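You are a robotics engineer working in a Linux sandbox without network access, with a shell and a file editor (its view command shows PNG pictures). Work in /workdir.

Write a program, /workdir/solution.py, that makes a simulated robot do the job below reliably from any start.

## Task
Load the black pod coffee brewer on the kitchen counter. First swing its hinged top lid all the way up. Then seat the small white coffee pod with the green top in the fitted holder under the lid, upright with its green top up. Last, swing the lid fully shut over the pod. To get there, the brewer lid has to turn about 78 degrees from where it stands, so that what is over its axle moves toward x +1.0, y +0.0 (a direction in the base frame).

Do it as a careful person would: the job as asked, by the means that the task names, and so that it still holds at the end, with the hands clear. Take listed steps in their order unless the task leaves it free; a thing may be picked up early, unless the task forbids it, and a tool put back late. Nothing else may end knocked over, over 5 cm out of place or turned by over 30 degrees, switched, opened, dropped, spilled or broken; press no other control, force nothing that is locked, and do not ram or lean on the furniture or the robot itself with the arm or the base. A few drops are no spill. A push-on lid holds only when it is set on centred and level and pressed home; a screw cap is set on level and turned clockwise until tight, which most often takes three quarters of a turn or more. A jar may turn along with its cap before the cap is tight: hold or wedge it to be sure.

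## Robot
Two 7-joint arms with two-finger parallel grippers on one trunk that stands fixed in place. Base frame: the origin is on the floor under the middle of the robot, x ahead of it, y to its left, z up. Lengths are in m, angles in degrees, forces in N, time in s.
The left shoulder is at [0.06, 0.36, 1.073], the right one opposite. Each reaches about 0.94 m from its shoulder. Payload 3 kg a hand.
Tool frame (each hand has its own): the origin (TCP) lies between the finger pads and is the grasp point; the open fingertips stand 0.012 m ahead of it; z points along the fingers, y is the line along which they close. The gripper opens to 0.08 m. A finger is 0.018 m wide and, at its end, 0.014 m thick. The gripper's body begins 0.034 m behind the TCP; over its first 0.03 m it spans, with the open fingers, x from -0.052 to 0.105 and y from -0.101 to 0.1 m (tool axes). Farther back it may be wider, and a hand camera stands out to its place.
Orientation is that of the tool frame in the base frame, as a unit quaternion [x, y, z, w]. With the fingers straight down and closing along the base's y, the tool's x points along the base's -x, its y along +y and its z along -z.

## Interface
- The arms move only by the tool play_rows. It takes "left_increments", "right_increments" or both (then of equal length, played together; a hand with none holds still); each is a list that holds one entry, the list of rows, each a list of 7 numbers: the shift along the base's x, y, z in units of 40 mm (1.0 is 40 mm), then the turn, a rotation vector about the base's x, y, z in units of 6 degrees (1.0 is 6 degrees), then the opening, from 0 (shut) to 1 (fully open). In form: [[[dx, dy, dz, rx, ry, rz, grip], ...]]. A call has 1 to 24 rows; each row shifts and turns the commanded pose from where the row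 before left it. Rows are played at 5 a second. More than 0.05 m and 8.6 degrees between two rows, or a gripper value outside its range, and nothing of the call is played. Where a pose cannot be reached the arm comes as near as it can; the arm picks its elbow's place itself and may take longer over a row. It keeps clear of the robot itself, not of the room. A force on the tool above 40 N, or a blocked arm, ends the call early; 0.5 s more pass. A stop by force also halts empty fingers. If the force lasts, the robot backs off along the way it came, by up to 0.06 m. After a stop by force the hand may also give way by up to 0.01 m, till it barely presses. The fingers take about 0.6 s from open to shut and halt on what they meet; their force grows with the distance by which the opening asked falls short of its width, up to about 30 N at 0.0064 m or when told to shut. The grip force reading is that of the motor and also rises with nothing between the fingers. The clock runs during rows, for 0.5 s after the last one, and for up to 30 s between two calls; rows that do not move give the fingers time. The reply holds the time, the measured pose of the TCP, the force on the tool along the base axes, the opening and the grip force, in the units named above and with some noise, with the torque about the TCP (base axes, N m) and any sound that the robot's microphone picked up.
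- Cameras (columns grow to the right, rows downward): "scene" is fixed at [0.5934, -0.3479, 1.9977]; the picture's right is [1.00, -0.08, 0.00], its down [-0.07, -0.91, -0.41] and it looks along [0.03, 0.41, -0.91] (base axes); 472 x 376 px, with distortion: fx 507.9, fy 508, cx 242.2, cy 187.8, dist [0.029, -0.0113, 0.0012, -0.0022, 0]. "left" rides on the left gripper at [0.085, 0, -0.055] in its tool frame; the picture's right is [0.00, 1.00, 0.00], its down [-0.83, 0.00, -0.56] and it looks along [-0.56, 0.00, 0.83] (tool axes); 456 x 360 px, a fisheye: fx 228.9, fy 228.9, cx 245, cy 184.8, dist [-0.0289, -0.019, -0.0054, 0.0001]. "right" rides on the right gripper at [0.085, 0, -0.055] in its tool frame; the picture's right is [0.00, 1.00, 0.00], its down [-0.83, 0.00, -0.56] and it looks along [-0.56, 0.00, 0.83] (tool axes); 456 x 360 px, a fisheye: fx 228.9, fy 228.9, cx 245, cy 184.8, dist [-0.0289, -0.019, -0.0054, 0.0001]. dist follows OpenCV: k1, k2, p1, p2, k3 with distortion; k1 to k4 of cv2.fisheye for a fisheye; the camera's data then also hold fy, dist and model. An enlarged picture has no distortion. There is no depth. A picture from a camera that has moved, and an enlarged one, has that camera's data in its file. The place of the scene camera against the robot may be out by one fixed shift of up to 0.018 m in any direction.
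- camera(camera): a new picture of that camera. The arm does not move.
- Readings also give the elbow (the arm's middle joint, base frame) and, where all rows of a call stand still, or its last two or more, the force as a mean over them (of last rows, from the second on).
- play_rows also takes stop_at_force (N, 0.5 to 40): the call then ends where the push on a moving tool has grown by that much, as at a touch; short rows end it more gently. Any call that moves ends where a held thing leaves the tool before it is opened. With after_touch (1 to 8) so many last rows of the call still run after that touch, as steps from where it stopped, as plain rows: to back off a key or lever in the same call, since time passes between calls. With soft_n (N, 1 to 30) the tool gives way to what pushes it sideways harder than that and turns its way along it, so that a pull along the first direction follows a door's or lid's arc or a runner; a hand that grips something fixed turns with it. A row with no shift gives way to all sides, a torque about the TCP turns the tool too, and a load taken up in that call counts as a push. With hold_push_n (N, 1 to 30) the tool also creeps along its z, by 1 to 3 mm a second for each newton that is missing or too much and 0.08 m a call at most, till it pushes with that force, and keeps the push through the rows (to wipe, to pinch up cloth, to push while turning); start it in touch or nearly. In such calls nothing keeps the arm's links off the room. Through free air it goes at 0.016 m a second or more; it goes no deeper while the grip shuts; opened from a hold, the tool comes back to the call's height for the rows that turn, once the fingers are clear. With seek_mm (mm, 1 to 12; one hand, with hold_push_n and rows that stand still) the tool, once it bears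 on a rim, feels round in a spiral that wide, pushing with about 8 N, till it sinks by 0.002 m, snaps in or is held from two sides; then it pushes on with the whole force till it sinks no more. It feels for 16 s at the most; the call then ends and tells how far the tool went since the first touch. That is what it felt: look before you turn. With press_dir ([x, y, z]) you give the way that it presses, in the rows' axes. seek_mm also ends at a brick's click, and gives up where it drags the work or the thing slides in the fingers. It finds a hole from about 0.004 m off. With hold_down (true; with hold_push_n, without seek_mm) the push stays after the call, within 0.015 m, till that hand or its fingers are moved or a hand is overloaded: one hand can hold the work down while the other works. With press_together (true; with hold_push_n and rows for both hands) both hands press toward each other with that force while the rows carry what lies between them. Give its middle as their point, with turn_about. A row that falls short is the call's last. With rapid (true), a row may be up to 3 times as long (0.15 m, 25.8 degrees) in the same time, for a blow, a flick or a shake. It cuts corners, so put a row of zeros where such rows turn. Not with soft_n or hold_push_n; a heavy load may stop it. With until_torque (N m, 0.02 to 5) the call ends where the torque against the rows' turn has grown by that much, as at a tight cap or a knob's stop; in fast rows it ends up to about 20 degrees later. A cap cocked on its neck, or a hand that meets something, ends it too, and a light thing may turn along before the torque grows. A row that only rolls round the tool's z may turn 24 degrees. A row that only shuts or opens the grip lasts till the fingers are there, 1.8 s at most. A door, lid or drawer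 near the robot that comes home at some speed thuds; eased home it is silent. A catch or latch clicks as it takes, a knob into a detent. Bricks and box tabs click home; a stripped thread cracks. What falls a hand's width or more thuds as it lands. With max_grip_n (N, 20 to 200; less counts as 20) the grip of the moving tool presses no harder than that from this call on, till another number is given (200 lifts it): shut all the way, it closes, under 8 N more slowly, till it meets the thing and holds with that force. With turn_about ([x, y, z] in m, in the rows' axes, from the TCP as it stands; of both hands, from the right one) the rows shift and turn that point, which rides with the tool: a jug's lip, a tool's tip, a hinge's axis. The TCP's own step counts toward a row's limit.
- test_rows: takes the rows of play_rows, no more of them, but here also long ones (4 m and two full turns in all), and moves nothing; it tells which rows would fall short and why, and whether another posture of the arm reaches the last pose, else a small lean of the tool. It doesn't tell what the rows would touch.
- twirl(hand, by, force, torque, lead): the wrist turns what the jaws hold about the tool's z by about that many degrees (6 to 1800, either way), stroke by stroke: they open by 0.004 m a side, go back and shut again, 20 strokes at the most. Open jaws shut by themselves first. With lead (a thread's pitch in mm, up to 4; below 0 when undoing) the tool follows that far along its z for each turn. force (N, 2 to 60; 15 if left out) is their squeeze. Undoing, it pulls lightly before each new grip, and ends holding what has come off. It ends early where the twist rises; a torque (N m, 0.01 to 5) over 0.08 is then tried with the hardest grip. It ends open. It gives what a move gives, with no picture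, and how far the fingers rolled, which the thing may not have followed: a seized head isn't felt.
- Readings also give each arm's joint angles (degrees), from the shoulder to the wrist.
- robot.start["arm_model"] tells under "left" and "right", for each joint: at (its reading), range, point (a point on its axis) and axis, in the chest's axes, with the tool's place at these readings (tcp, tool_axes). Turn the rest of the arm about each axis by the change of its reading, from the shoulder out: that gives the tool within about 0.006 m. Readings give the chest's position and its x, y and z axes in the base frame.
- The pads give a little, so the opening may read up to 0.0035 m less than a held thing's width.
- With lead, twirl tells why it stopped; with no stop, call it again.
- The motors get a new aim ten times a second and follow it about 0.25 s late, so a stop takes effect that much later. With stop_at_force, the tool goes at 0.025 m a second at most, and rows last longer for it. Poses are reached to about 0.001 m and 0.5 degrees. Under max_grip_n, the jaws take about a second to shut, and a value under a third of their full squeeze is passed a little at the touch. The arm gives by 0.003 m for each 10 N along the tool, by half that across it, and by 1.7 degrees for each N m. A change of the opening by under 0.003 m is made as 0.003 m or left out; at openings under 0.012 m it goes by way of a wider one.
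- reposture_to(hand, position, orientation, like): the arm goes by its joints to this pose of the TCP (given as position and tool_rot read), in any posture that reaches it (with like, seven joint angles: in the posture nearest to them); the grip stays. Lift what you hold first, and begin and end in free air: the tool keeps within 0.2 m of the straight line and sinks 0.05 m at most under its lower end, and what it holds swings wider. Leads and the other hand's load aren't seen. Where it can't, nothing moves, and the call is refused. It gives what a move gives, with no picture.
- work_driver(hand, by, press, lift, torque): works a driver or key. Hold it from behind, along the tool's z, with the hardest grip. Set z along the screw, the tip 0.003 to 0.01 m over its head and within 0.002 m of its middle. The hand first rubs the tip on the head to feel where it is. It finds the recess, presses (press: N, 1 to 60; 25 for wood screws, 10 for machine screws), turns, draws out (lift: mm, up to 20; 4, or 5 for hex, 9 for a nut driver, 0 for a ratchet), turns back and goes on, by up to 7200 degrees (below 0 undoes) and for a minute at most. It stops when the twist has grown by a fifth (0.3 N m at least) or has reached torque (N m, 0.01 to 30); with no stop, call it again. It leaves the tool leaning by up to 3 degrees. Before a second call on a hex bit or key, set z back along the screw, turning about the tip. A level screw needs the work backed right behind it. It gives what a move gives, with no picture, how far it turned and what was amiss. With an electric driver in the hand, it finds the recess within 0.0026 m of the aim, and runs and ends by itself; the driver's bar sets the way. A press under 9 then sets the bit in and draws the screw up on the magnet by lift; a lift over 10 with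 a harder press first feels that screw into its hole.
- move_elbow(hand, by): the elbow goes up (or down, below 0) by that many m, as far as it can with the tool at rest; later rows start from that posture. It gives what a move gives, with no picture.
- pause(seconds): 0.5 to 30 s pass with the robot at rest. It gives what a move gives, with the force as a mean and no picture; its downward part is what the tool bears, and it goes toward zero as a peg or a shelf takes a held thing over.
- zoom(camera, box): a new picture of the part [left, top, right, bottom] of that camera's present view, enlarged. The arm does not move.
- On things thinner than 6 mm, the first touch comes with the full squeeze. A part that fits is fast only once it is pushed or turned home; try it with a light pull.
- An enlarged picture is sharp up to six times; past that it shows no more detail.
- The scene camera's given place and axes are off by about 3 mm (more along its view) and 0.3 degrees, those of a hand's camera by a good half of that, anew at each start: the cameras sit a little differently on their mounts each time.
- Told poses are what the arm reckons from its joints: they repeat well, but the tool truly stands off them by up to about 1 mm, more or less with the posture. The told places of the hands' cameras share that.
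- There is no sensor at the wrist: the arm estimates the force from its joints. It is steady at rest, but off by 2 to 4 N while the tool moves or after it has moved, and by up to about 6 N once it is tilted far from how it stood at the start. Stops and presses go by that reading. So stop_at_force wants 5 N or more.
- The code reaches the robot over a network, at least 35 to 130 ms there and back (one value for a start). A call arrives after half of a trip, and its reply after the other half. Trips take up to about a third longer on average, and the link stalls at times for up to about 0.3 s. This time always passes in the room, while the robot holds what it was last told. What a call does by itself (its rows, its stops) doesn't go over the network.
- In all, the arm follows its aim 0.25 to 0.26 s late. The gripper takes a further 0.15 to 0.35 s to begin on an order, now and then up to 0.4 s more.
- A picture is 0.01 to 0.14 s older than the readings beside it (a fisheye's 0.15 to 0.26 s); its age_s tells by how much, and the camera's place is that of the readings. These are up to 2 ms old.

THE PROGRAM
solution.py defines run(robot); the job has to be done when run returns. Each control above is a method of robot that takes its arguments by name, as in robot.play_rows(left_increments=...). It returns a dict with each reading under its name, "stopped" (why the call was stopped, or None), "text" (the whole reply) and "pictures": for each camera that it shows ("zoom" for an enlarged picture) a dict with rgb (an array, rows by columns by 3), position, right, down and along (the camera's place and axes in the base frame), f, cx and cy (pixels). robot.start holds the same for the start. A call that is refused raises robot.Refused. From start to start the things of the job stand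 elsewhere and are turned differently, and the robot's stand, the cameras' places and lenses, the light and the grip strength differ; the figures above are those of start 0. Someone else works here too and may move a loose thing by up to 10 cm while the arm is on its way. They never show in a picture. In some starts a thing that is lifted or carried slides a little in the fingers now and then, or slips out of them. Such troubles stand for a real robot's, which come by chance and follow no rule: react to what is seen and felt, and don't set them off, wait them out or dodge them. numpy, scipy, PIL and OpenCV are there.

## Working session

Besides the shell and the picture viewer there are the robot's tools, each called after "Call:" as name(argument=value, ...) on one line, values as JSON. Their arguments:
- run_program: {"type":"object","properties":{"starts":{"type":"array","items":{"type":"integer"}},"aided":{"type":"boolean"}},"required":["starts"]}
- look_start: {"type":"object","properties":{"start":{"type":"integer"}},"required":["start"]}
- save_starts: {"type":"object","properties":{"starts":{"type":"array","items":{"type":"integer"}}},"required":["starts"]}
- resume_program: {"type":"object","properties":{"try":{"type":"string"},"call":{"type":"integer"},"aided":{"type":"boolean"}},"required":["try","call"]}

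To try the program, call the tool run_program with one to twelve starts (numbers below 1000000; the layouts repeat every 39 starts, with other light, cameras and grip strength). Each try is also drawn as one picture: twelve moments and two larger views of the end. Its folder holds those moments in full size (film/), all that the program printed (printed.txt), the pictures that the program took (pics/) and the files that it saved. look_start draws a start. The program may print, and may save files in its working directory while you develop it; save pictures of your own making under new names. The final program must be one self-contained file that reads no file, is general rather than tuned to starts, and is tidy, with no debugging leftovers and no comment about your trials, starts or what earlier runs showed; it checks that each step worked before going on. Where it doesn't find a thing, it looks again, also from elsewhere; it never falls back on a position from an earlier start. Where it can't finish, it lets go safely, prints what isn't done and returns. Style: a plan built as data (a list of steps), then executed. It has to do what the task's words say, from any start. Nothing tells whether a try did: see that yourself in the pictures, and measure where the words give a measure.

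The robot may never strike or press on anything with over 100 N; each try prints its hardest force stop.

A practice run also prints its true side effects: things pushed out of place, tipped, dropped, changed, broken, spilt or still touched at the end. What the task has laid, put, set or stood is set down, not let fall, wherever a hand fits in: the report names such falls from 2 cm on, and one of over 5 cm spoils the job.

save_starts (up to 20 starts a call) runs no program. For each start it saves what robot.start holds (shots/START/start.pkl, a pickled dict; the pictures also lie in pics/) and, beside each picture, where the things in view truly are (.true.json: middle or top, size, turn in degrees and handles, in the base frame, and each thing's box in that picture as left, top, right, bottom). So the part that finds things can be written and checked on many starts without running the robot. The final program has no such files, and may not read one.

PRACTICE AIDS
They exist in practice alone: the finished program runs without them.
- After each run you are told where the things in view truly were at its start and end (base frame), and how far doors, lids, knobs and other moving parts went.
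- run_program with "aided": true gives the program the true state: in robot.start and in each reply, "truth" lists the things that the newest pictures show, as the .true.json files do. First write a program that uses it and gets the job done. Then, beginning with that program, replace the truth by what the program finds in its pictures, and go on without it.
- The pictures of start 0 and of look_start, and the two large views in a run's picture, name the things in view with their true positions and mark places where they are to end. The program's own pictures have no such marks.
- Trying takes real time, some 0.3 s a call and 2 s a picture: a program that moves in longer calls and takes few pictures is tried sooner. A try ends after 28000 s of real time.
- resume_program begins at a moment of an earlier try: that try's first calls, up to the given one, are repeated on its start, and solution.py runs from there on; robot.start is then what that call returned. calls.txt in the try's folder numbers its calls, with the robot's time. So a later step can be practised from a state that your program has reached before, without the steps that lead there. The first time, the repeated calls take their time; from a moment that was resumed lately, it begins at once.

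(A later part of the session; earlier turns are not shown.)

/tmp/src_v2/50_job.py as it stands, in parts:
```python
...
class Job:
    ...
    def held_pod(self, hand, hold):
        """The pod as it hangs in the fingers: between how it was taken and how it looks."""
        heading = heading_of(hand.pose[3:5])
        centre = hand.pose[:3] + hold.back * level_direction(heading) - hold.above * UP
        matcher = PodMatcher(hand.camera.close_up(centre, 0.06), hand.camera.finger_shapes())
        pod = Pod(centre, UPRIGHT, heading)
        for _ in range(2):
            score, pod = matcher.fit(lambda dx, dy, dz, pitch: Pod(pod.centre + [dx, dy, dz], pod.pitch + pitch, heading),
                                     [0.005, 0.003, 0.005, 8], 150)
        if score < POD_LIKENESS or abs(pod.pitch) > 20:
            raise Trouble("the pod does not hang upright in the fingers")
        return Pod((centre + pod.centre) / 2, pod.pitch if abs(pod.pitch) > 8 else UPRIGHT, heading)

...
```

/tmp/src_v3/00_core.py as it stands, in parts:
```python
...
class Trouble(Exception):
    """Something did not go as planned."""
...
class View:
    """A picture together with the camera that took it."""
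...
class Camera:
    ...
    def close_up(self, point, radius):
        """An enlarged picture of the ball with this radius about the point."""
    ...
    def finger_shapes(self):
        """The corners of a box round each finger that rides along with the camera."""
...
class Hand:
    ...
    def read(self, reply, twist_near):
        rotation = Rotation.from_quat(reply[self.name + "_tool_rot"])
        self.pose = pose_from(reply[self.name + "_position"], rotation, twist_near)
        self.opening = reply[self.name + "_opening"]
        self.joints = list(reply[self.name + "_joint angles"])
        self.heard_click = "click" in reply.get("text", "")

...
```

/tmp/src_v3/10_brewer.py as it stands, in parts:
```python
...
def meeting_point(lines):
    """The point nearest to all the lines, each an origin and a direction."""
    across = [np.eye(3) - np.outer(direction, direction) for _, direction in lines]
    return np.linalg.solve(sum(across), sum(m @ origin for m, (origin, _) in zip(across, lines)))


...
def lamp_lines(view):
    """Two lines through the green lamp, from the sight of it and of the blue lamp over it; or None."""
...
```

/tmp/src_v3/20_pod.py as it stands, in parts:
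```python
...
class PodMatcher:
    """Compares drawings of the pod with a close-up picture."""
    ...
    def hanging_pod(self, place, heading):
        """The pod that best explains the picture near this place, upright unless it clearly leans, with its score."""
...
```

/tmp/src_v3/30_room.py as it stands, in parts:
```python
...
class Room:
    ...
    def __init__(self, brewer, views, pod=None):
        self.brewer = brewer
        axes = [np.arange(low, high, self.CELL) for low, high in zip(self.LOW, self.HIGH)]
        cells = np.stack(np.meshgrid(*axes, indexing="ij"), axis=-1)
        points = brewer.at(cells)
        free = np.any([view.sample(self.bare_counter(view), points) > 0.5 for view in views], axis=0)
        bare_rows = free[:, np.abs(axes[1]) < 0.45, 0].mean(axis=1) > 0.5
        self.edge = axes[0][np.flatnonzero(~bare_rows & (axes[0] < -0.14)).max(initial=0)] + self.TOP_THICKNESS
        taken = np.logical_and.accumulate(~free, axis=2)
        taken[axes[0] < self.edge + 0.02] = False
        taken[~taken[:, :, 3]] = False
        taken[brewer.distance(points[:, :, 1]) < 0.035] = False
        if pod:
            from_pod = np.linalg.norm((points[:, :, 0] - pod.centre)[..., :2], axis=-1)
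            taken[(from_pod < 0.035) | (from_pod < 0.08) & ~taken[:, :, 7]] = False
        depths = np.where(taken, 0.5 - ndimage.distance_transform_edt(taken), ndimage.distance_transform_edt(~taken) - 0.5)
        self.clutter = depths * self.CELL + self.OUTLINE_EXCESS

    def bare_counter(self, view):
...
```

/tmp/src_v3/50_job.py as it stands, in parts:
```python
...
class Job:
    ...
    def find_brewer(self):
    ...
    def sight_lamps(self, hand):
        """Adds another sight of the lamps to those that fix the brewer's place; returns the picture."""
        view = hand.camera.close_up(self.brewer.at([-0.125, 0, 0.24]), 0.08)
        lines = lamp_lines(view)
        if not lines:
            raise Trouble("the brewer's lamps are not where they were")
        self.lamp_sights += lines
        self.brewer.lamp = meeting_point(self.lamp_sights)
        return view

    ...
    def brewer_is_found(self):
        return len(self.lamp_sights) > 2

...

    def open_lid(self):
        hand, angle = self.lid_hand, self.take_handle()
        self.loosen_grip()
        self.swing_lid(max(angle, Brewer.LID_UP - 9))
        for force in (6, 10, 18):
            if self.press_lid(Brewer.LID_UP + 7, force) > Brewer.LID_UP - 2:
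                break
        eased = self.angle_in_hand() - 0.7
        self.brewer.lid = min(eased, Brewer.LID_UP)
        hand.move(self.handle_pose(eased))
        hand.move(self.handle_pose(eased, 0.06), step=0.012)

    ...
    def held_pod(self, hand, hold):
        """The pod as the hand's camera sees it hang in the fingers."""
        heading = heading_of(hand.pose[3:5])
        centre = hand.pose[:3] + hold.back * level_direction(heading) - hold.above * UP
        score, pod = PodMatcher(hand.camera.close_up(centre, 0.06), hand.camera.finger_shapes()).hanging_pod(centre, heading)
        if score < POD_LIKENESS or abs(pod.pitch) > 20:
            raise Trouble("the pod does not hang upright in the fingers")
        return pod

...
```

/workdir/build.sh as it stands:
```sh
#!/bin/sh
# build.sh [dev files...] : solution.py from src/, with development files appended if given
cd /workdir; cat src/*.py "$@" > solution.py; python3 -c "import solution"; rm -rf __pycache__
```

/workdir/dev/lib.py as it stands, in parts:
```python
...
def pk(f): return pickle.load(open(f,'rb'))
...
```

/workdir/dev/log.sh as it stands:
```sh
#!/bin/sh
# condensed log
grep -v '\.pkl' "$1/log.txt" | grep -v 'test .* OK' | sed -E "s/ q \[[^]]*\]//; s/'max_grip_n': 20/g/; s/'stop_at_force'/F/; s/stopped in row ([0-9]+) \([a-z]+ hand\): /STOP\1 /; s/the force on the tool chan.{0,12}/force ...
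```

```bash
cd /workdir && cat > dev/t_agree.py <<'EOF'
exec(open('/workdir/dev/lib.py').read())
out=[]
for d in sorted(glob.glob('/workdir/runs/01[4-9]_*')):
    F=sorted(glob.glob(d+'/p*.pkl')); cams=[i for i,f in enumerate(F) if f.endswith('_camera.pkl')]
    if not cams: continue
    i=cams[0]; first=F[i-1]; later=[f for f in F[i:i+5] if 'zoom' in f][:2]
    S=lamp_lines(View(pk(first))); row=[]
    for f in later:
        L=lamp_lines(View(pk(f)))
        if not L or not S: row.append(-1); continue
        S=S+L; row.append(np.linalg.norm(meeting_point(L)-meeting_point(S))*1000)
    if len(row)==2: out.append(row)
out=np.array(out); print(len(out),out.mean(0),out.max(0),out.min(0)); print(np.sort(out[:,0])[-6:],np.sort(out[:,1])[-6:])
EOF
python3 dev/t_agree.py
```

```text
58 [2.877 3.133] [8.311 8.646] [0.247 0.347]
[5.93  6.075 6.601 6.739 7.245 8.311] [6.295 6.318 6.456 6.533 7.655 8.646]
```

```bash
cd /workdir && python3 - <<'EOF'
import re
def sub(path, old, new):
    s=open(path).read(); assert s.count(old)==1,(path,old); open(path,'w').write(s.replace(old,new))
J='src/50_job.py'
sub(J,'''        if not lines:
            raise Trouble("the brewer's lamps are not where they were")
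''','''        if not lines or np.linalg.norm(meeting_point(lines) - meeting_point(self.lamp_sights + lines)) > 0.02:
            self.lamp_sights = []
            raise Trouble("the brewer's lamps are not where they were")
''')
sub(J,'''    def open_lid(self):
        hand, angle''','''    def open_lid(self):
        if not self.brewer_is_found():
            self.find_brewer()
        hand, angle''')
sub(J,'''        score, pod = PodMatcher(hand.camera.close_up(centre, 0.06), hand.camera.finger_shapes()).hanging_pod(centre, heading)
''','''        matcher = PodMatcher(hand.camera.close_up(centre, 0.06), hand.camera.finger_shapes())
        score, pod = matcher.hanging_pod(centre, heading)
''')
sub('src/30_room.py','''        depths = np.where(taken, 0.5 - ndimage.distance_transform_edt(taken), ndimage.distance_transform_edt(~taken) - 0.5)
        self.clutter = depths * self.CELL + self.OUTLINE_EXCESS
''','''        inside, outside = ndimage.distance_transform_edt(taken), ndimage.distance_transform_edt(~taken)
        self.clutter = np.where(taken, 0.5 - inside, outside - 0.5) * self.CELL + self.OUTLINE_EXCESS
''')
EOF
sed -n '/def face_handle/,/def take_handle/p;/def lid_is_up/,/def lid_is_shut/p' src/50_job.py
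```

```text
    def face_handle(self):
        """Goes before the handle and returns the lid's angle: as it was last felt, unless the picture differs."""
        hand, brewer = self.lid_hand, self.brewer
        hand.asked_opening = HANDLE_OPENING
        for _ in range(3):
            if not hand.is_at(self.handle_pose(brewer.lid, 0.06)):
                self.go(hand, self.handle_pose(brewer.lid, 0.06))
            if not self.bar_felt and brewer.lid < 5:
                self.sight_lamps(hand)
            view, angles = hand.camera.look(), np.arange(-3, 85, 0.25)
            scores = np.array([handle_likeness(view, brewer, angle) for angle in angles])
            if scores[np.abs(angles - brewer.lid) < 4].max() > min(HANDLE_LIKENESS, 0.8 * scores.max()):
                return brewer.lid
            brewer.lid = float(np.clip(angles[scores.argmax()], 0, Brewer.LID_UP))
        raise Trouble("the lid's handle is not in sight")

    def take_handle(self):
    def lid_is_up(self):
        return self.lid_at_stop and self.face_handle() > Brewer.LID_UP - 2.5

    def lid_is_shut(self):
```

```bash
cd /workdir && ./build.sh && wc -l solution.py && grep -nE "truth|pickle|open\(|Spy|staged" solution.py; md5sum solution.py
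```

```text
1248 solution.py
8266ac253c976677728ae11927443a04  solution.py
```

Call:
run_program(starts=[39,42,46,49,53,56,61,62,65,70,74,77], aided=false)

```text
start 39: the program ran to its end; ended at 167 s after 104 calls; force stops 0; side effects: none; picture: runs/020_start39/film.png
truly, at the start (base frame, m): brewer lid middle [0.735, -0.12, 1.173], turned to -0.0 degrees (shut 0.0, open 80.0); decaf coffee pod middle [0.725, 0.121, 0.932], turned -38.0 degrees; brew button middle [0.676, -0.16, 1.132], slid to -0.0 (shut 0.0, open 0.003); cup size dial middle [0.672, -0.078, 1.132], turned to 60.0 degrees (shut 0.0, open 120.0)
truly, at the end (base frame, m): brewer lid middle [0.735, -0.12, 1.173], turned to -0.0 degrees (shut 0.0, open 80.0); decaf coffee pod middle [0.731, -0.119, 1.132], turned 61.0 degrees; brew button middle [0.676, -0.16, 1.132], slid to -0.0 (shut 0.0, open 0.003); cup size dial middle [0.672, -0.078, 1.132], turned to 60.0 degrees (shut 0.0, open 120.0)
truly, parts that move: brewer lid turns from 0 (shut) to 80 (open) degrees: -0 at the start, -0 to 80 on the way, -0 at the end; brew button slides from 0 (shut) to 3 (open) mm: -0 at the start, -0 to -0 on the way, -0 at the end; cup size dial turns from 0 (shut) to 120 (open) degrees: 60 at the start, 60 to 60 on the way, 60 at the end; dishwasher start button slides from 0 (shut) to 3 (open) mm: -0 at the start, -0 to -0 on the way, -0 at the end; dishwasher dial turns from 0 (shut) to 120 (open) degrees: 0 at the start, 0 to 0 on the way, 0 at the end; bug lamp switch turns from 0 (shut) to 40 (open) degrees: -0 at the start, -0 to -0 on the way, -0 at the end; bug lamp tray slides from 0 (shut) to 60 (open) mm: 0 at the start, 0 to 0 on the way, 0 at the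 end; radio tuning knob turns from 0 (shut) to 240 (open) degrees: 40 at the start, 40 to 40 on the way, 40 at the end
seat the pod upright in the holder: the right hand did not arrive (stopped in row 6 (right hand): the held thing left the tool; the commanded pose is now the measured one)
Done: the pod is seated and the lid is shut.

start 42: the program ran to its end; ended at 260 s after 221 calls; force stops 0; side effects: coffee pod tipped; coffee pod on the floor; picture: runs/020_start42/film.png
truly, at the start (base frame, m): brewer lid middle [0.835, -0.12, 1.173], turned to -0.0 degrees (shut 0.0, open 80.0); decaf coffee pod middle [0.79, 0.037, 0.932], turned -144.0 degrees
truly, at the end (base frame, m): brewer lid middle [0.885, -0.12, 1.231], turned to 79.4 degrees (shut 0.0, open 80.0); decaf coffee pod middle [0.19, 0.223, 0.015], turned -117.0 degrees; pod holder top [0.835, -0.12, 1.11], turned -90.0 degrees; brew button middle [0.776, -0.16, 1.132], slid to -0.0 (shut 0.0, open 0.003)
truly, parts that move: brewer lid turns from 0 (shut) to 80 (open) degrees: -0 at the start, -0 to 80 on the way, 79.4 at the end; brew button slides from 0 (shut) to 3 (open) mm: -0 at the start, -0 to -0 on the way, -0 at the end; cup size dial turns from 0 (shut) to 120 (open) degrees: 60 at the start, 60 to 60 on the way, 60 at the end; dishwasher start button slides from 0 (shut) to 3 (open) mm: -0 at the start, -0 to -0 on the way, -0 at the end; dishwasher dial turns from 0 (shut) to 120 (open) degrees: 0 at the start, 0 to 0 on the way, 0 at the end; bug lamp switch turns from 0 (shut) to 40 (open) degrees: -0 at the start, -0 to -0 on the way, -0 at the end; bug lamp tray slides from 0 (shut) to 60 (open) mm: 0 at the start, 0 to 0 on the way, 0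 at the end; radio tuning knob turns from 0 (shut) to 240 (open) degrees: 40 at the start, 40 to 40 on the way, 40 at the end
seat the pod upright in the holder: the right hand did not arrive (stopped in row 8 (right hand): the held thing left the tool; the commanded pose is now the measured one)
seat the pod upright in the holder: no hand can take the pod where it is
seat the pod upright in the holder: no hand can take the pod where it is
seat the pod upright in the holder: no hand can take the pod where it is
seat the pod upright in the holder: no hand can take the pod where it is
seat the pod upright in the holder: no hand can take the pod where it is
seat the pod upright in the holder: no hand can take the pod where it is
seat the pod upright in the holder: no hand can take the pod where it is
Not done: seat the pod upright in the holder; swing the lid fully shut

start 46: the program ran to its end; ended at 121 s after 75 calls; force stops 0; side effects: none; picture: runs/020_start46/film.png
truly, at the start (base frame, m): brewer lid middle [0.785, -0.07, 1.173], turned to -0.0 degrees (shut 0.0, open 80.0); decaf coffee pod middle [0.877, 0.185, 0.932], turned 69.0 degrees
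truly, at the end (base frame, m): brewer lid middle [0.786, -0.07, 1.173], turned to -0.0 degrees (shut 0.0, open 80.0); decaf coffee pod middle [0.789, -0.063, 1.132], turned 87.0 degrees; brew button middle [0.726, -0.11, 1.132], slid to -0.0 (shut 0.0, open 0.003); cup size dial middle [0.723, -0.028, 1.132], turned to 60.0 degrees (shut 0.0, open 120.0)
truly, parts that move: brewer lid turns from 0 (shut) to 80 (open) degrees: -0 at the start, -0 to 80 on the way, -0 at the end; brew button slides from 0 (shut) to 3 (open) mm: -0 at the start, -0 to -0 on the way, -0 at the end; cup size dial turns from 0 (shut) to 120 (open) degrees: 60 at the start, 60 to 60 on the way, 60 at the end; dishwasher start button slides from 0 (shut) to 3 (open) mm: -0 at the start, -0 to -0 on the way, -0 at the end; dishwasher dial turns from 0 (shut) to 120 (open) degrees: 0 at the start, 0 to 0 on the way, 0 at the end; bug lamp switch turns from 0 (shut) to 40 (open) degrees: -0 at the start, -0 to -0 on the way, -0 at the end; bug lamp tray slides from 0 (shut) to 60 (open) mm: 0 at the start, 0 to 0 on the way, 0 at the end; radio tuning knob turns from 0 (shut) to 240 (open) degrees: 40 at the start, 40 to 40 on the way, 40 at the end
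Done: the pod is seated and the lid is shut.

start 49: the program ran to its end; ended at 119 s after 75 calls; force stops 0; side effects: none; picture: runs/020_start49/film.png
truly, at the start (base frame, m): brewer lid middle [0.735, -0.07, 1.173], turned to -0.0 degrees (shut 0.0, open 80.0); decaf coffee pod middle [0.721, 0.05, 0.932], turned 21.0 degrees; cup size dial middle [0.672, -0.028, 1.132], turned to 60.0 degrees (shut 0.0, open 120.0)
truly, at the end (base frame, m): brewer lid middle [0.736, -0.07, 1.173], turned to -0.0 degrees (shut 0.0, open 80.0); decaf coffee pod middle [0.735, -0.064, 1.132], turned 111.0 degrees; brew button middle [0.676, -0.11, 1.132], slid to -0.0 (shut 0.0, open 0.003); cup size dial middle [0.673, -0.028, 1.132], turned to 60.0 degrees (shut 0.0, open 120.0)
truly, parts that move: brewer lid turns from 0 (shut) to 80 (open) degrees: -0 at the start, -0 to 80 on the way, -0 at the end; cup size dial turns from 0 (shut) to 120 (open) degrees: 60 at the start, 60 to 60 on the way, 60 at the end; brew button slides from 0 (shut) to 3 (open) mm: -0 at the start, -0 to -0 on the way, -0 at the end; dishwasher start button slides from 0 (shut) to 3 (open) mm: -0 at the start, -0 to -0 on the way, -0 at the end; dishwasher dial turns from 0 (shut) to 120 (open) degrees: 0 at the start, 0 to 0 on the way, 0 at the end; bug lamp switch turns from 0 (shut) to 40 (open) degrees: -0 at the start, -0 to -0 on the way, -0 at the end; bug lamp tray slides from 0 (shut) to 60 (open) mm: 0 at the start, 0 to 0 on the way, 0 at the end; dishwasher door turns from 0 (shut) to 90 (open) degrees: 0 at the start, 0 to 0 on the way, 0 at the end
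Done: the pod is seated and the lid is shut.

start 53: the program ran to its end; ended at 308 s after 222 calls; force stops 0; side effects: none; picture: runs/020_start53/film.png
truly, at the start (base frame, m): brewer lid middle [0.735, -0.12, 1.173], turned to -0.0 degrees (shut 0.0, open 80.0); decaf coffee pod middle [0.736, 0.258, 0.932], turned 40.0 degrees; cup size dial middle [0.672, -0.078, 1.132], turned to 60.0 degrees (shut 0.0, open 120.0)
truly, at the end (base frame, m): brewer lid middle [0.736, -0.12, 1.173], turned to -0.0 degrees (shut 0.0, open 80.0); decaf coffee pod middle [0.739, -0.116, 1.132], turned 23.0 degrees; brew button middle [0.676, -0.16, 1.132], slid to -0.0 (shut 0.0, open 0.003); cup size dial middle [0.673, -0.078, 1.132], turned to 60.0 degrees (shut 0.0, open 120.0)
truly, parts that move: brewer lid turns from 0 (shut) to 80 (open) degrees: -0 at the start, -0 to 80 on the way, -0 at the end; cup size dial turns from 0 (shut) to 120 (open) degrees: 60 at the start, 60 to 60 on the way, 60 at the end; brew button slides from 0 (shut) to 3 (open) mm: -0 at the start, -0 to -0 on the way, -0 at the end; dishwasher start button slides from 0 (shut) to 3 (open) mm: -0 at the start, -0 to -0 on the way, -0 at the end; dishwasher dial turns from 0 (shut) to 120 (open) degrees: 0 at the start, 0 to 0 on the way, 0 at the end; bug lamp switch turns from 0 (shut) to 40 (open) degrees: -0 at the start, -0 to -0 on the way, -0 at the end; radio tuning knob turns from 0 (shut) to 240 (open) degrees: 40 at the start, 40 to 40 on the way, 40 at the end; radio power button slides from 0 (shut) to 3 (open) mm: -0 at the start, -0 to -0 on the way, -0 at the end
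seat the pod upright in the holder: the pod is no longer where it was seen
seat the pod upright in the holder: the right hand did not arrive (stopped in row 17 (right hand): the held thing left the tool; the commanded pose is now the measured one)
seat the pod upright in the holder: the left hand did not arrive (stopped in row 3 (left hand): the held thing left the tool; the commanded pose is now the measured one)
Done: the pod is seated and the lid is shut.

start 56: the program ran to its end; ended at 184 s after 118 calls; force stops 0; side effects: none; picture: runs/020_start56/film.png
truly, at the start (base frame, m): brewer lid middle [0.785, -0.12, 1.173], turned to -0.0 degrees (shut 0.0, open 80.0); decaf coffee pod middle [0.814, 0.045, 0.932], turned 119.0 degrees; brew button middle [0.726, -0.16, 1.132], slid to -0.0 (shut 0.0, open 0.003)
truly, at the end (base frame, m): brewer lid middle [0.785, -0.12, 1.173], turned to -0.0 degrees (shut 0.0, open 80.0); decaf coffee pod middle [0.789, -0.121, 1.132], turned -72.0 degrees; brew button middle [0.726, -0.16, 1.132], slid to -0.0 (shut 0.0, open 0.003); cup size dial middle [0.722, -0.078, 1.132], turned to 60.0 degrees (shut 0.0, open 120.0)
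truly, parts that move: brewer lid turns from 0 (shut) to 80 (open) degrees: -0 at the start, -0 to 80 on the way, -0 at the end; brew button slides from 0 (shut) to 3 (open) mm: -0 at the start, -0 to -0 on the way, -0 at the end; cup size dial turns from 0 (shut) to 120 (open) degrees: 60 at the start, 60 to 60 on the way, 60 at the end; dishwasher start button slides from 0 (shut) to 3 (open) mm: -0 at the start, -0 to -0 on the way, -0 at the end; dishwasher dial turns from 0 (shut) to 120 (open) degrees: 0 at the start, 0 to 0 on the way, 0 at the end; bug lamp switch turns from 0 (shut) to 40 (open) degrees: -0 at the start, -0 to -0 on the way, -0 at the end; bug lamp tray slides from 0 (shut) to 60 (open) mm: 0 at the start, 0 to 0 on the way, 0 at the end; radio tuning knob turns from 0 (shut) to 240 (open) degrees: 40 at the start, 40 to 40 on the way, 40 at the end
seat the pod upright in the holder: the left hand did not arrive (stopped in row 5 (left hand): the held thing left the tool; the commanded pose is now the measured one)
Done: the pod is seated and the lid is shut.

start 61: the program ran to its end; ended at 162 s after 99 calls; force stops 0; side effects: none; picture: runs/020_start61/film.png
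truly, at the start (base frame, m): brewer lid middle [0.785, -0.17, 1.173], turned to -0.0 degrees (shut 0.0, open 80.0); decaf coffee pod middle [0.866, 0.211, 0.932], turned 174.0 degrees; brew button middle [0.726, -0.21, 1.132], slid to -0.0 (shut 0.0, open 0.003); cup size dial middle [0.722, -0.128, 1.132], turned to 60.0 degrees (shut 0.0, open 120.0)
truly, at the end (base frame, m): brewer lid middle [0.785, -0.171, 1.173], turned to -0.0 degrees (shut 0.0, open 80.0); decaf coffee pod middle [0.783, -0.172, 1.132], turned 90.0 degrees; brew button middle [0.726, -0.211, 1.132], slid to -0.0 (shut 0.0, open 0.003); cup size dial middle [0.722, -0.129, 1.132], turned to 60.0 degrees (shut 0.0, open 120.0)
truly, parts that move: brewer lid turns from 0 (shut) to 80 (open) degrees: -0 at the start, -0 to 80 on the way, -0 at the end; brew button slides from 0 (shut) to 3 (open) mm: -0 at the start, -0 to -0 on the way, -0 at the end; cup size dial turns from 0 (shut) to 120 (open) degrees: 60 at the start, 60 to 60 on the way, 60 at the end; dishwasher start button slides from 0 (shut) to 3 (open) mm: -0 at the start, -0 to -0 on the way, -0 at the end; dishwasher dial turns from 0 (shut) to 120 (open) degrees: 0 at the start, 0 to 0 on the way, 0 at the end; bug lamp switch turns from 0 (shut) to 40 (open) degrees: -0 at the start, -0 to -0 on the way, -0 at the end; radio tuning knob turns from 0 (shut) to 240 (open) degrees: 40 at the start, 40 to 40 on the way, 40 at the end; radio power button slides from 0 (shut) to 3 (open) mm: -0 at the start, -0 to -0 on the way, -0 at the end
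Done: the pod is seated and the lid is shut.

start 62: the program ran to its end; ended at 157 s after 96 calls; force stops 0; side effects: none; picture: runs/020_start62/film.png
truly, at the start (base frame, m): brewer lid middle [0.785, -0.12, 1.173], turned to -0.0 degrees (shut 0.0, open 80.0); decaf coffee pod middle [0.674, 0.157, 0.932], turned -65.0 degrees
truly, at the end (base frame, m): brewer lid middle [0.785, -0.12, 1.173], turned to -0.0 degrees (shut 0.0, open 80.0); decaf coffee pod middle [0.782, -0.12, 1.132], turned -91.0 degrees; brew button middle [0.726, -0.16, 1.132], slid to -0.0 (shut 0.0, open 0.003); cup size dial middle [0.722, -0.078, 1.132], turned to 60.0 degrees (shut 0.0, open 120.0)
truly, parts that move: brewer lid turns from 0 (shut) to 80 (open) degrees: -0 at the start, -0 to 80 on the way, -0 at the end; brew button slides from 0 (shut) to 3 (open) mm: -0 at the start, -0 to -0 on the way, -0 at the end; cup size dial turns from 0 (shut) to 120 (open) degrees: 60 at the start, 60 to 60 on the way, 60 at the end; dishwasher start button slides from 0 (shut) to 3 (open) mm: -0 at the start, -0 to -0 on the way, -0 at the end; dishwasher dial turns from 0 (shut) to 120 (open) degrees: 0 at the start, 0 to 0 on the way, 0 at the end; bug lamp switch turns from 0 (shut) to 40 (open) degrees: -0 at the start, -0 to -0 on the way, -0 at the end; radio tuning knob turns from 0 (shut) to 240 (open) degrees: 40 at the start, 40 to 40 on the way, 40 at the end
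seat the pod upright in the holder: the pod is not in the hand
Done: the pod is seated and the lid is shut.

start 65: the program ran to its end; ended at 169 s after 105 calls; force stops 0; side effects: none; picture: runs/020_start65/film.png
truly, at the start (base frame, m): brewer lid middle [0.785, -0.12, 1.173], turned to -0.0 degrees (shut 0.0, open 80.0); decaf coffee pod middle [0.876, 0.28, 0.932], turned -84.0 degrees
truly, at the end (base frame, m): brewer lid middle [0.786, -0.12, 1.173], turned to -0.0 degrees (shut 0.0, open 80.0); decaf coffee pod middle [0.787, -0.118, 1.132], turned -172.0 degrees; brew button middle [0.726, -0.16, 1.132], slid to -0.0 (shut 0.0, open 0.003); cup size dial middle [0.723, -0.078, 1.132], turned to 60.0 degrees (shut 0.0, open 120.0)
truly, parts that move: brewer lid turns from 0 (shut) to 80 (open) degrees: -0 at the start, -0 to 80 on the way, -0 at the end; brew button slides from 0 (shut) to 3 (open) mm: -0 at the start, -0 to -0 on the way, -0 at the end; cup size dial turns from 0 (shut) to 120 (open) degrees: 60 at the start, 60 to 60 on the way, 60 at the end; dishwasher start button slides from 0 (shut) to 3 (open) mm: -0 at the start, -0 to -0 on the way, -0 at the end; dishwasher dial turns from 0 (shut) to 120 (open) degrees: 0 at the start, 0 to 0 on the way, 0 at the end; bug lamp switch turns from 0 (shut) to 40 (open) degrees: -0 at the start, -0 to -0 on the way, -0 at the end; radio tuning knob turns from 0 (shut) to 240 (open) degrees: 40 at the start, 40 to 40 on the way, 40 at the end; radio power button slides from 0 (shut) to 3 (open) mm: -0 at the start, -0 to -0 on the way, -0 at the end
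Done: the pod is seated and the lid is shut.

start 70: the program ran to its end; ended at 173 s after 106 calls; force stops 0; side effects: none; picture: runs/020_start70/film.png
truly, at the start (base frame, m): brewer lid middle [0.835, -0.17, 1.173], turned to -0.0 degrees (shut 0.0, open 80.0); decaf coffee pod middle [0.831, 0.271, 0.932], turned -1.0 degrees
truly, at the end (base frame, m): brewer lid middle [0.836, -0.17, 1.173], turned to -0.0 degrees (shut 0.0, open 80.0); decaf coffee pod middle [0.835, -0.164, 1.132], turned -74.0 degrees; brew button middle [0.777, -0.21, 1.132], slid to -0.0 (shut 0.0, open 0.003); cup size dial middle [0.773, -0.128, 1.132], turned to 60.0 degrees (shut 0.0, open 120.0)
truly, parts that move: brewer lid turns from 0 (shut) to 80 (open) degrees: -0 at the start, -0 to 80 on the way, -0 at the end; brew button slides from 0 (shut) to 3 (open) mm: -0 at the start, -0 to -0 on the way, -0 at the end; cup size dial turns from 0 (shut) to 120 (open) degrees: 60 at the start, 60 to 60 on the way, 60 at the end; dishwasher start button slides from 0 (shut) to 3 (open) mm: -0 at the start, -0 to -0 on the way, -0 at the end; dishwasher dial turns from 0 (shut) to 120 (open) degrees: 0 at the start, 0 to 0 on the way, 0 at the end; bug lamp switch turns from 0 (shut) to 40 (open) degrees: -0 at the start, -0 to -0 on the way, -0 at the end; radio tuning knob turns from 0 (shut) to 240 (open) degrees: 40 at the start, 40 to 40 on the way, 40 at the end; radio power button slides from 0 (shut) to 3 (open) mm: -0 at the start, -0 to -0 on the way, -0 at the end
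Done: the pod is seated and the lid is shut.

start 74: the program ran to its end; ended at 210 s after 122 calls; force stops 0; side effects: none; picture: runs/020_start74/film.png
truly, at the start (base frame, m): brewer lid middle [0.785, -0.17, 1.173], turned to -0.0 degrees (shut 0.0, open 80.0); decaf coffee pod middle [0.877, 0.235, 0.932], turned -104.0 degrees; brew button middle [0.726, -0.21, 1.132], slid to -0.0 (shut 0.0, open 0.003)
truly, at the end (base frame, m): brewer lid middle [0.77, -0.169, 1.173], turned to -0.0 degrees (shut 0.0, open 80.0); decaf coffee pod middle [0.762, -0.166, 1.132], turned 103.0 degrees; brew button middle [0.71, -0.209, 1.132], slid to -0.0 (shut 0.0, open 0.003); cup size dial middle [0.707, -0.127, 1.132], turned to 60.0 degrees (shut 0.0, open 120.0)
truly, parts that move: brewer lid turns from 0 (shut) to 80 (open) degrees: -0 at the start, -0 to 80 on the way, -0 at the end; brew button slides from 0 (shut) to 3 (open) mm: -0 at the start, -0 to -0 on the way, -0 at the end; cup size dial turns from 0 (shut) to 120 (open) degrees: 60 at the start, 60 to 60 on the way, 60 at the end; dishwasher start button slides from 0 (shut) to 3 (open) mm: -0 at the start, -0 to -0 on the way, -0 at the end; dishwasher dial turns from 0 (shut) to 120 (open) degrees: 0 at the start, 0 to 0 on the way, 0 at the end; bug lamp switch turns from 0 (shut) to 40 (open) degrees: -0 at the start, -0 to -0 on the way, -0 at the end; radio tuning knob turns from 0 (shut) to 240 (open) degrees: 40 at the start, 40 to 40 on the way, 40 at the end; radio power button slides from 0 (shut) to 3 (open) mm: -0 at the start, -0 to -0 on the way, -0 at the end
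swing the lid fully shut: the handle has slipped from the fingers
Done: the pod is seated and the lid is shut.

start 77: the program ran to its end; ended at 128 s after 81 calls; force stops 0; side effects: none; picture: runs/020_start77/film.png
truly, at the start (base frame, m): brewer lid middle [0.785, -0.07, 1.173], turned to -0.0 degrees (shut 0.0, open 80.0); decaf coffee pod middle [0.779, 0.392, 0.932], turned -78.0 degrees; brew button middle [0.726, -0.11, 1.132], slid to -0.0 (shut 0.0, open 0.003); cup size dial middle [0.722, -0.028, 1.132], turned to 60.0 degrees (shut 0.0, open 120.0)
truly, at the end (base frame, m): brewer lid middle [0.786, -0.07, 1.173], turned to -0.0 degrees (shut 0.0, open 80.0); decaf coffee pod middle [0.779, -0.07, 1.132], turned -107.0 degrees; brew button middle [0.726, -0.11, 1.132], slid to -0.0 (shut 0.0, open 0.003); cup size dial middle [0.723, -0.028, 1.132], turned to 60.0 degrees (shut 0.0, open 120.0)
truly, parts that move: brewer lid turns from 0 (shut) to 80 (open) degrees: -0 at the start, -0 to 80 on the way, -0 at the end; brew button slides from 0 (shut) to 3 (open) mm: -0 at the start, -0 to -0 on the way, -0 at the end; cup size dial turns from 0 (shut) to 120 (open) degrees: 60 at the start, 60 to 60 on the way, 60 at the end; dishwasher start button slides from 0 (shut) to 3 (open) mm: -0 at the start, -0 to -0 on the way, -0 at the end; dishwasher dial turns from 0 (shut) to 120 (open) degrees: 0 at the start, 0 to 0 on the way, 0 at the end; bug lamp switch turns from 0 (shut) to 40 (open) degrees: -0 at the start, -0 to -0 on the way, -0 at the end; radio tuning knob turns from 0 (shut) to 240 (open) degrees: 40 at the start, 40 to 40 on the way, 40 at the end; radio power button slides from 0 (shut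) to 3 (open) mm: -0 at the start, -0 to -0 on the way, -0 at the end
Done: the pod is seated and the lid is shut.
```

```bash
cd /workdir; ls runs/020_start42 runs/020_start42/pics | head -40; sed -n 28,50p runs/020_start42/calls.txt | cut -c1-260; echo; tail -32 runs/020_start74/calls.txt | cut -c1-260
```

```text
runs/020_start42:
calls.txt
film
film.png
pics
printed.txt
solution.py

runs/020_start42/pics:
000_left.json
000_left.png
000_right.json
000_right.png
000_scene.json
000_scene.png
003_zoom.json
003_zoom.png
004_zoom.json
004_zoom.png
005_left.json
005_left.png
006_right.json
006_right.png
010_zoom.json
010_zoom.png
014_zoom.json
014_zoom.png
015_right.json
015_right.png
033_right.json
033_right.png
037_left.json
037_left.png
038_right.json
038_right.png
039_zoom.json
039_zoom.png
042_left.json
042_left.png
049_zoom.json
28 42.1 s test_rows
29 46.3 s play_rows
30 46.4 s camera
31 46.5 s camera
32 46.7 s zoom
33 48.0 s test_rows
34 51.2 s play_rows
35 51.3 s camera
36 56.7 s test_rows
37 57.0 s test_rows
38 57.3 s test_rows
39 59.7 s play_rows
40 59.9 s zoom
41 64.7 s test_rows
42 65.0 s test_rows
43 65.3 s test_rows
44 66.7 s play_rows
45 66.8 s zoom
46 71.7 s test_rows
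47 72.0 s test_rows
48 72.2 s test_rows
49 73.4 s play_rows
50 73.5 s zoom

91 151.5 s zoom
92 151.7 s test_rows
93 155.7 s play_rows
94 155.8 s camera
95 158.7 s play_rows
96 161.2 s play_rows
97 163.6 s play_rows
98 165.6 s play_rows
99 168.9 s play_rows
100 172.7 s play_rows
101 175.1 s play_rows
102 177.7 s play_rows
103 178.0 s test_rows
104 182.6 s play_rows
105 182.8 s test_rows
106 187.4 s play_rows
107 187.5 s camera
108 187.8 s test_rows
109 188.8 s play_rows
110 188.9 s camera
111 191.8 s play_rows
112 193.8 s play_rows
113 194.9 s play_rows
114 197.0 s play_rows
115 198.2 s play_rows
116 200.4 s play_rows
117 201.4 s play_rows
118 203.4 s play_rows
119 204.8 s play_rows
120 204.9 s camera
121 205.3 s test_rows
122 209.9 s play_rows
```

View /workdir/runs/020_start42/film.png

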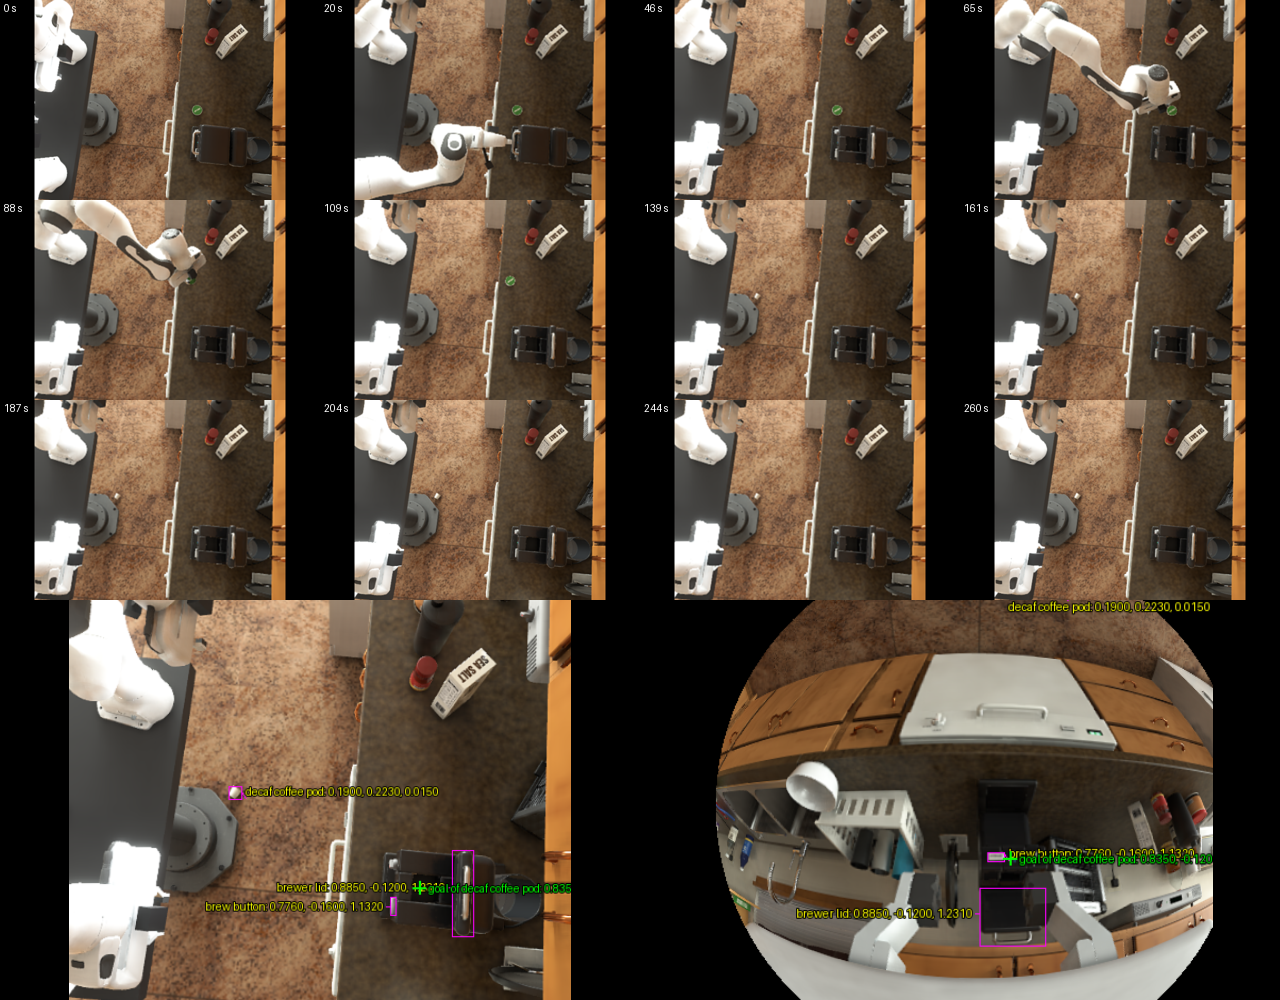

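```bash
cd /workdir && cp solution.py /tmp/solution_020.py && cp -r src /tmp/src_v4 && ./build.sh dev/spy.py dev/main.py
```

```text
(no output)
```

Call:
run_program(starts=[42,74], aided=true)

```text
start 42: the program ran to its end; ended at 118 s after 73 calls; force stops 0; side effects: none; picture: runs/021_start42/film.png
truly, at the start (base frame, m): brewer lid middle [0.835, -0.12, 1.173], turned to -0.0 degrees (shut 0.0, open 80.0); decaf coffee pod middle [0.79, 0.037, 0.932], turned -144.0 degrees
truly, at the end (base frame, m): brewer lid middle [0.836, -0.12, 1.173], turned to -0.0 degrees (shut 0.0, open 80.0); decaf coffee pod middle [0.836, -0.121, 1.132], turned -117.0 degrees; brew button middle [0.776, -0.16, 1.132], slid to -0.0 (shut 0.0, open 0.003)
truly, parts that move: brewer lid turns from 0 (shut) to 80 (open) degrees: -0 at the start, -0 to 80 on the way, -0 at the end; brew button slides from 0 (shut) to 3 (open) mm: -0 at the start, -0 to -0 on the way, -0 at the end; cup size dial turns from 0 (shut) to 120 (open) degrees: 60 at the start, 60 to 60 on the way, 60 at the end; dishwasher start button slides from 0 (shut) to 3 (open) mm: -0 at the start, -0 to -0 on the way, -0 at the end; dishwasher dial turns from 0 (shut) to 120 (open) degrees: 0 at the start, 0 to 0 on the way, 0 at the end; bug lamp switch turns from 0 (shut) to 40 (open) degrees: -0 at the start, -0 to -0 on the way, -0 at the end; bug lamp tray slides from 0 (shut) to 60 (open) mm: 0 at the start, 0 to 0 on the way, 0 at the end; dishwasher door turns from 0 (shut) to 90 (open) degrees: 0 at the start, 0 to 0 on the way, 0 at the end
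# plan_transfer: 4.2 r SEAT pick t40 h-27 tw27 place t40 h-0 tw0 pitch0
Done: the pod is seated and the lid is shut.

start 74: the program ran to its end; ended at 257 s after 221 calls; force stops 0; side effects: coffee pod tipped; coffee pod on the floor; picture: runs/021_start74/film.png
truly, at the start (base frame, m): brewer lid middle [0.785, -0.17, 1.173], turned to -0.0 degrees (shut 0.0, open 80.0); decaf coffee pod middle [0.877, 0.235, 0.932], turned -104.0 degrees; brew button middle [0.726, -0.21, 1.132], slid to -0.0 (shut 0.0, open 0.003)
truly, at the end (base frame, m): brewer lid middle [0.835, -0.17, 1.231], turned to 79.5 degrees (shut 0.0, open 80.0); pod holder top [0.785, -0.17, 1.11], turned -90.0 degrees; brew button middle [0.726, -0.21, 1.132], slid to -0.0 (shut 0.0, open 0.003); cup size dial middle [0.722, -0.128, 1.132], turned to 60.0 degrees (shut 0.0, open 120.0)
truly, parts that move: brewer lid turns from 0 (shut) to 80 (open) degrees: -0 at the start, -0 to 80 on the way, 79.5 at the end; brew button slides from 0 (shut) to 3 (open) mm: -0 at the start, -0 to -0 on the way, -0 at the end; cup size dial turns from 0 (shut) to 120 (open) degrees: 60 at the start, 60 to 60 on the way, 60 at the end; dishwasher start button slides from 0 (shut) to 3 (open) mm: -0 at the start, -0 to -0 on the way, -0 at the end; dishwasher dial turns from 0 (shut) to 120 (open) degrees: 0 at the start, 0 to 0 on the way, 0 at the end; bug lamp switch turns from 0 (shut) to 40 (open) degrees: -0 at the start, -0 to -0 on the way, -0 at the end; radio tuning knob turns from 0 (shut) to 240 (open) degrees: 40 at the start, 40 to 40 on the way, 40 at the end; radio power button slides from 0 (shut) to 3 (open) mm: -0 at the start, -0 to -0 on the way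, -0 at the end
# plan_transfer: 9.1 l spot pick t35 h58 tw122 place t35 h15 tw165 pitch0
# plan_transfer: 1.7 r SEAT pick t40 h16 tw-16 place t40 h0 tw-0 pitch0
seat the pod upright in the holder: the right hand did not arrive (stopped in row 6 (right hand): the held thing left the tool; the commanded pose is now the measured one)
seat the pod upright in the holder: no hand can take the pod where it is
seat the pod upright in the holder: no hand can take the pod where it is
# plan_transfer: 3.5 r spot pick t5 h162 tw18 place t5 h30 tw-210 pitch90
seat the pod upright in the holder: the pod is no longer where it was seen
seat the pod upright in the holder: no hand can take the pod where it is
seat the pod upright in the holder: no hand can take the pod where it is
seat the pod upright in the holder: no hand can take the pod where it is
seat the pod upright in the holder: no hand can take the pod where it is
Not done: seat the pod upright in the holder; swing the lid fully shut
```

```bash
cd /workdir && sh dev/log.sh runs/021_start74 | grep -B9 -A4 "held thing" | cut -c1-210; cat dev/carries.py; python3 dev/carries.py runs/01[4-9]_* runs/021_* 2>&1 | tail -70 | cut -c1-200
```

```text
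# examine: l 0.91 pitch 0 h -164 at [0.769 0.134 0.932] err [-2.8  1.3  0.4] tilt 0 yaw -165.0
# plan_transfer: 1.7 r SEAT pick t40 h16 tw-16 place t40 h0 tw-0 pitch0
66 t 103.1 r 19 {} [0.767 0.1327 1.018] F [-0.9 1.2 0.7] op 0.08  lid (79.5 [0.845 -0.17 1.172]) pod ([0.772 0.133 0.932] 0 -165.0)
# examine: r 0.78 pitch 0 h -164 at [0.772 0.133 0.932] err [-0.2  0.3  0.4] tilt 0 yaw -165.0
68 t 104.5 r 2 {} [0.7687 0.1328 1.0168] F [-0.3 -0.4 0.3] op 0.08  lid (79.5 [0.845 -0.17 1.172]) pod ([0.772 0.133 0.932] 0 -165.0)
69 t 107.5 r 6 {F: 8} [0.7687 0.1324 0.9577] F [-0.6 -0.9 0.5] op 0.08  lid (79.5 [0.845 -0.17 1.172]) pod ([0.772 0.133 0.932] 0 -165.0)
70 t 110.3 r 3 {g} [0.7689 0.1322 0.9577] F [-0.8 -0.8 0.8] op 0.0296  lid (79.5 [0.845 -0.17 1.172]) pod ([0.772 0.133 0.932] 0 -164.0)
71 t 111.5 r 3 {g} [0.7689 0.1322 0.9577] F [-0.7 -0.9 0.8] op 0.0296  lid (79.5 [0.845 -0.17 1.172]) pod ([0.772 0.133 0.932] 0 -164.0)
72 t 112.6 r 3 {} [0.769 0.1322 0.988] F [-0.8 -1.3 -0.7] op 0.0296  lid (79.5 [0.845 -0.17 1.172]) pod ([0.772 0.133 0.962] 1 -164.0)
74 t 114.7 r 12 {} [0.7686 0.0232 1.1601] F [0.0 -0.1 0.9] op 0.0094 STOP6 the held thing l the tool; ['heard: thud'] lid (79.5 [0.845 -0.17 1.172]) pod ([0.424 0.107 0.109] 58 53.0)
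75 t 115.8 r 3 {g} [0.769 0.0237 1.1599] F [0.7 0.3 -0.2] op 0.0  ['heard: thud thud thud thud'] lid (79.5 [0.845 -0.17 1.172]) pod ([-0.658 1.016 0.039] 53 88.0)
76 t 117.4 r 3 {g} [0.7691 0.0237 1.1599] F [0.7 0.3 -0.2] op 0.024  lid (79.5 [0.845 -0.17 1.172]) pod ([-0.684 1.022 0.015] 90 -177.0)
77 t 120.0 r 6 {F: 15} [0.7375 0.0172 1.1987] F [-0.3 0.1 -1.4] op 0.024  lid (79.5 [0.845 -0.17 1.172]) pod ([-0.684 1.022 0.015] 90 -177.0)
79 t 123.8 r 14 {} [0.38 -0.2001 1.3297] F [0.3 0.1 0.0] op 0.024  lid (79.5 [0.845 -0.17 1.172]) pod ([-0.684 1.022 0.015] 90 -177.0)
import re,sys,glob,numpy as np
for d in sorted(sum([glob.glob(f'/workdir/runs/{a}_start*') for a in sys.argv[1:]],[])):
    seq=[];out=[];t0=None
    for l in open(d+'/log.txt'):
        m=re.match(r'\d+ t ([\d.]+) (\w+) (\d+) (\{.*?\}) (\[.*?\]) F .*? op ([\d.]+) .*pod \((\[.*?\]), (\d+)',l)
        if not m: continue
        t=float(m[1]); tcp=np.array(eval(m[5])); op=float(m[6]); pod=np.array(eval(m[7])); rel=(pod-tcp)*1000
        held=0.027<op<0.0315 and np.linalg.norm(rel)<50
        if held:
            if not seq: t0=t
            s=f'{np.hypot(*rel[:2]):.0f}/{rel[2]:.0f}/{m[8]}'
            if not seq or s!=seq[-1]: seq.append(s)
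        elif seq:
            lost=op<0.027
            out.append(f'{seq[0]}>{seq[-1]}'+(f' LOST+{t-t0:.0f}s h{tcp[2]-0.935:.2f} d{np.hypot(*rel[:2]):.0f} z{pod[2]:.2f} t{m[8]}' if lost else '')); seq=[]
    print(d[14:].replace('_start',':'),' | '.join(out))
```

```bash
cd /workdir && python3 dev/carries.py 014 015 016 018 019 021 2>&1 | cut -c1-200
```

```text
014:10 7/-26/0>6/-37/7 LOST+8s h0.29 d27 z1.18 t0 | 9/-26/0>9/-27/0
014:13 6/-27/0>5/-27/1
014:17 2/-26/0>2/-26/1 LOST+7s h0.05 d2 z0.93 t0 | 5/-25/0>5/-28/4
014:22 7/-26/0>6/-26/0 LOST+8s h0.08 d65 z0.93 t90 | 26/-11/90>26/-11/90 LOST+3s h0.06 d44 z0.93 t90 | 26/-11/90>12/-26/1
014:25 2/-27/0>2/-27/0 | 2/-27/0>2/-27/1
014:26 19/-26/1>19/-26/1 | 2/-25/0>3/-25/1
014:3 
014:31 10/-25/0>10/-25/0 | 0/-25/0>1/-25/1
014:35 12/-25/0>12/-25/1 LOST+6s h0.08 d88 z0.93 t90 | 3/-9/90>3/-9/90 | 26/-11/90>11/-25/1
014:38 3/-26/0>3/-26/1
014:7 3/-25/0>3/-26/0
014:8 7/-25/0>7/-24/0
015:18 5/-24/0>5/-24/0 LOST+2s h0.07 d35 z0.93 t90 | 25/-9/90>25/-9/90 LOST+5s h0.16 d978 z0.07 t110
015:21 1/-26/0>1/-27/0
015:24 5/-25/0>5/-25/0
015:26 3/-26/1>3/-44/0
015:27 2/-25/0>2/-30/0
015:28 8/-26/0>8/-26/0 | 4/-25/0>4/-29/1
015:3 5/-25/0>5/-25/0 LOST+10s h0.27 d7 z1.13 t0
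015:31 9/-25/0>9/-25/0 | 1/-24/0>1/-24/0
015:35 13/-25/0>12/-25/0 LOST+8s h0.08 d75 z0.93 t90 | 4/-8/90>4/-8/90
015:38 8/-26/0>9/-26/0
016:1 5/-27/0>5/-27/0
016:11 0/-25/0>1/-25/1
016:12 7/-26/0>4/-33/10
016:14 3/-26/0>2/-43/0
016:18 5/-24/0>6/-25/1 LOST+5s h0.08 d86 z0.93 t90 | 24/-10/90>12/-23/1
016:2 10/-27/0>10/-27/0
016:27 2/-24/0>2/-31/4
016:31 6/-24/0>6/-25/0 | 1/-25/0>1/-24/0
016:35 15/-26/0>15/-27/0 | 4/-26/0>4/-26/0 LOST+3s h0.08 d5 z0.93 t0 | 11/-26/0>11/-26/0
016:4 6/-26/0>7/-26/1
016:5 10/-25/0>10/-25/0
016:6 3/-25/0>2/-25/0
018:15 8/-26/0>8/-26/0 | 13/-24/0>25/-13/90 | 3/-8/90>2/-8/90 | 2/-8/90>3/-8/90 | 2/-8/90>2/-9/90 | 3/-8/90>3/-8/90 | 3/-8/90>3/-8/90 | 3/-8/90>2/-8/90
018:20 3/-25/0>3/-26/1
018:23 
018:29 8/-25/0>7/-25/0 LOST+5s h0.28 d185 z0.93 t90 | 25/-11/90>12/-25/4
018:30 2/-24/0>2/-24/0 LOST+4s h0.05 d54 z0.93 t90 | 26/-9/90>12/-24/3
018:32 7/-25/0>7/-25/0
018:33 13/-25/0>27/-11/90 | 1/-7/90>2/-7/90 | 2/-9/90>2/-8/90 | 1/-8/90>1/-8/90 LOST+3s h0.03 d3 z0.93 t90
018:36 4/-25/0>4/-25/0 | 2/-24/0>1/-24/0 LOST+4s h0.17 d62 z0.93 t90 | 5/-7/90>5/-7/90 | 26/-10/90>10/-26/3
018:37 2/-25/0>2/-25/1
019:15 21/-25/0>26/-21/90 | 2/-8/90>2/-8/90 | 25/-11/90>10/-25/180 | 13/-25/180>25/-21/110 LOST+11s h0.03 d35 z0.93 t90 | 3/-8/90>3/-8/90 | 26/-11/90>10/-26/0
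019:22 3/-26/0>2/-26/0 | 1/-26/0>0/-25/1 LOST+6s h0.29 d254 z0.93 t90 | 27/-11/90>12/-27/2
019:23 4/-24/0>23/-4/90
019:31 4/-26/1>4/-26/1 | 4/-26/0>3/-26/0
019:33 13/-25/0>29/-14/87 | 1/-9/90>1/-9/90 | 28/-10/90>28/-10/90 LOST+3s h0.03 d19 z0.93 t90 | 27/-9/90>12/-26/176 | 9/-26/180>23/-14/107 LOST+11s h0.03 d36 z0.93 t90 | 3/-8/90>5/-7/90 | 27/-10/90>9/
019:35 11/-25/0>11/-25/0 | 3/-25/1>2/-25/0
021:42 
021:74 8/-26/0>8/-25/0 | 3/-26/0>3/-26/1 LOST+4s h0.23 d355 z0.11 t58
```

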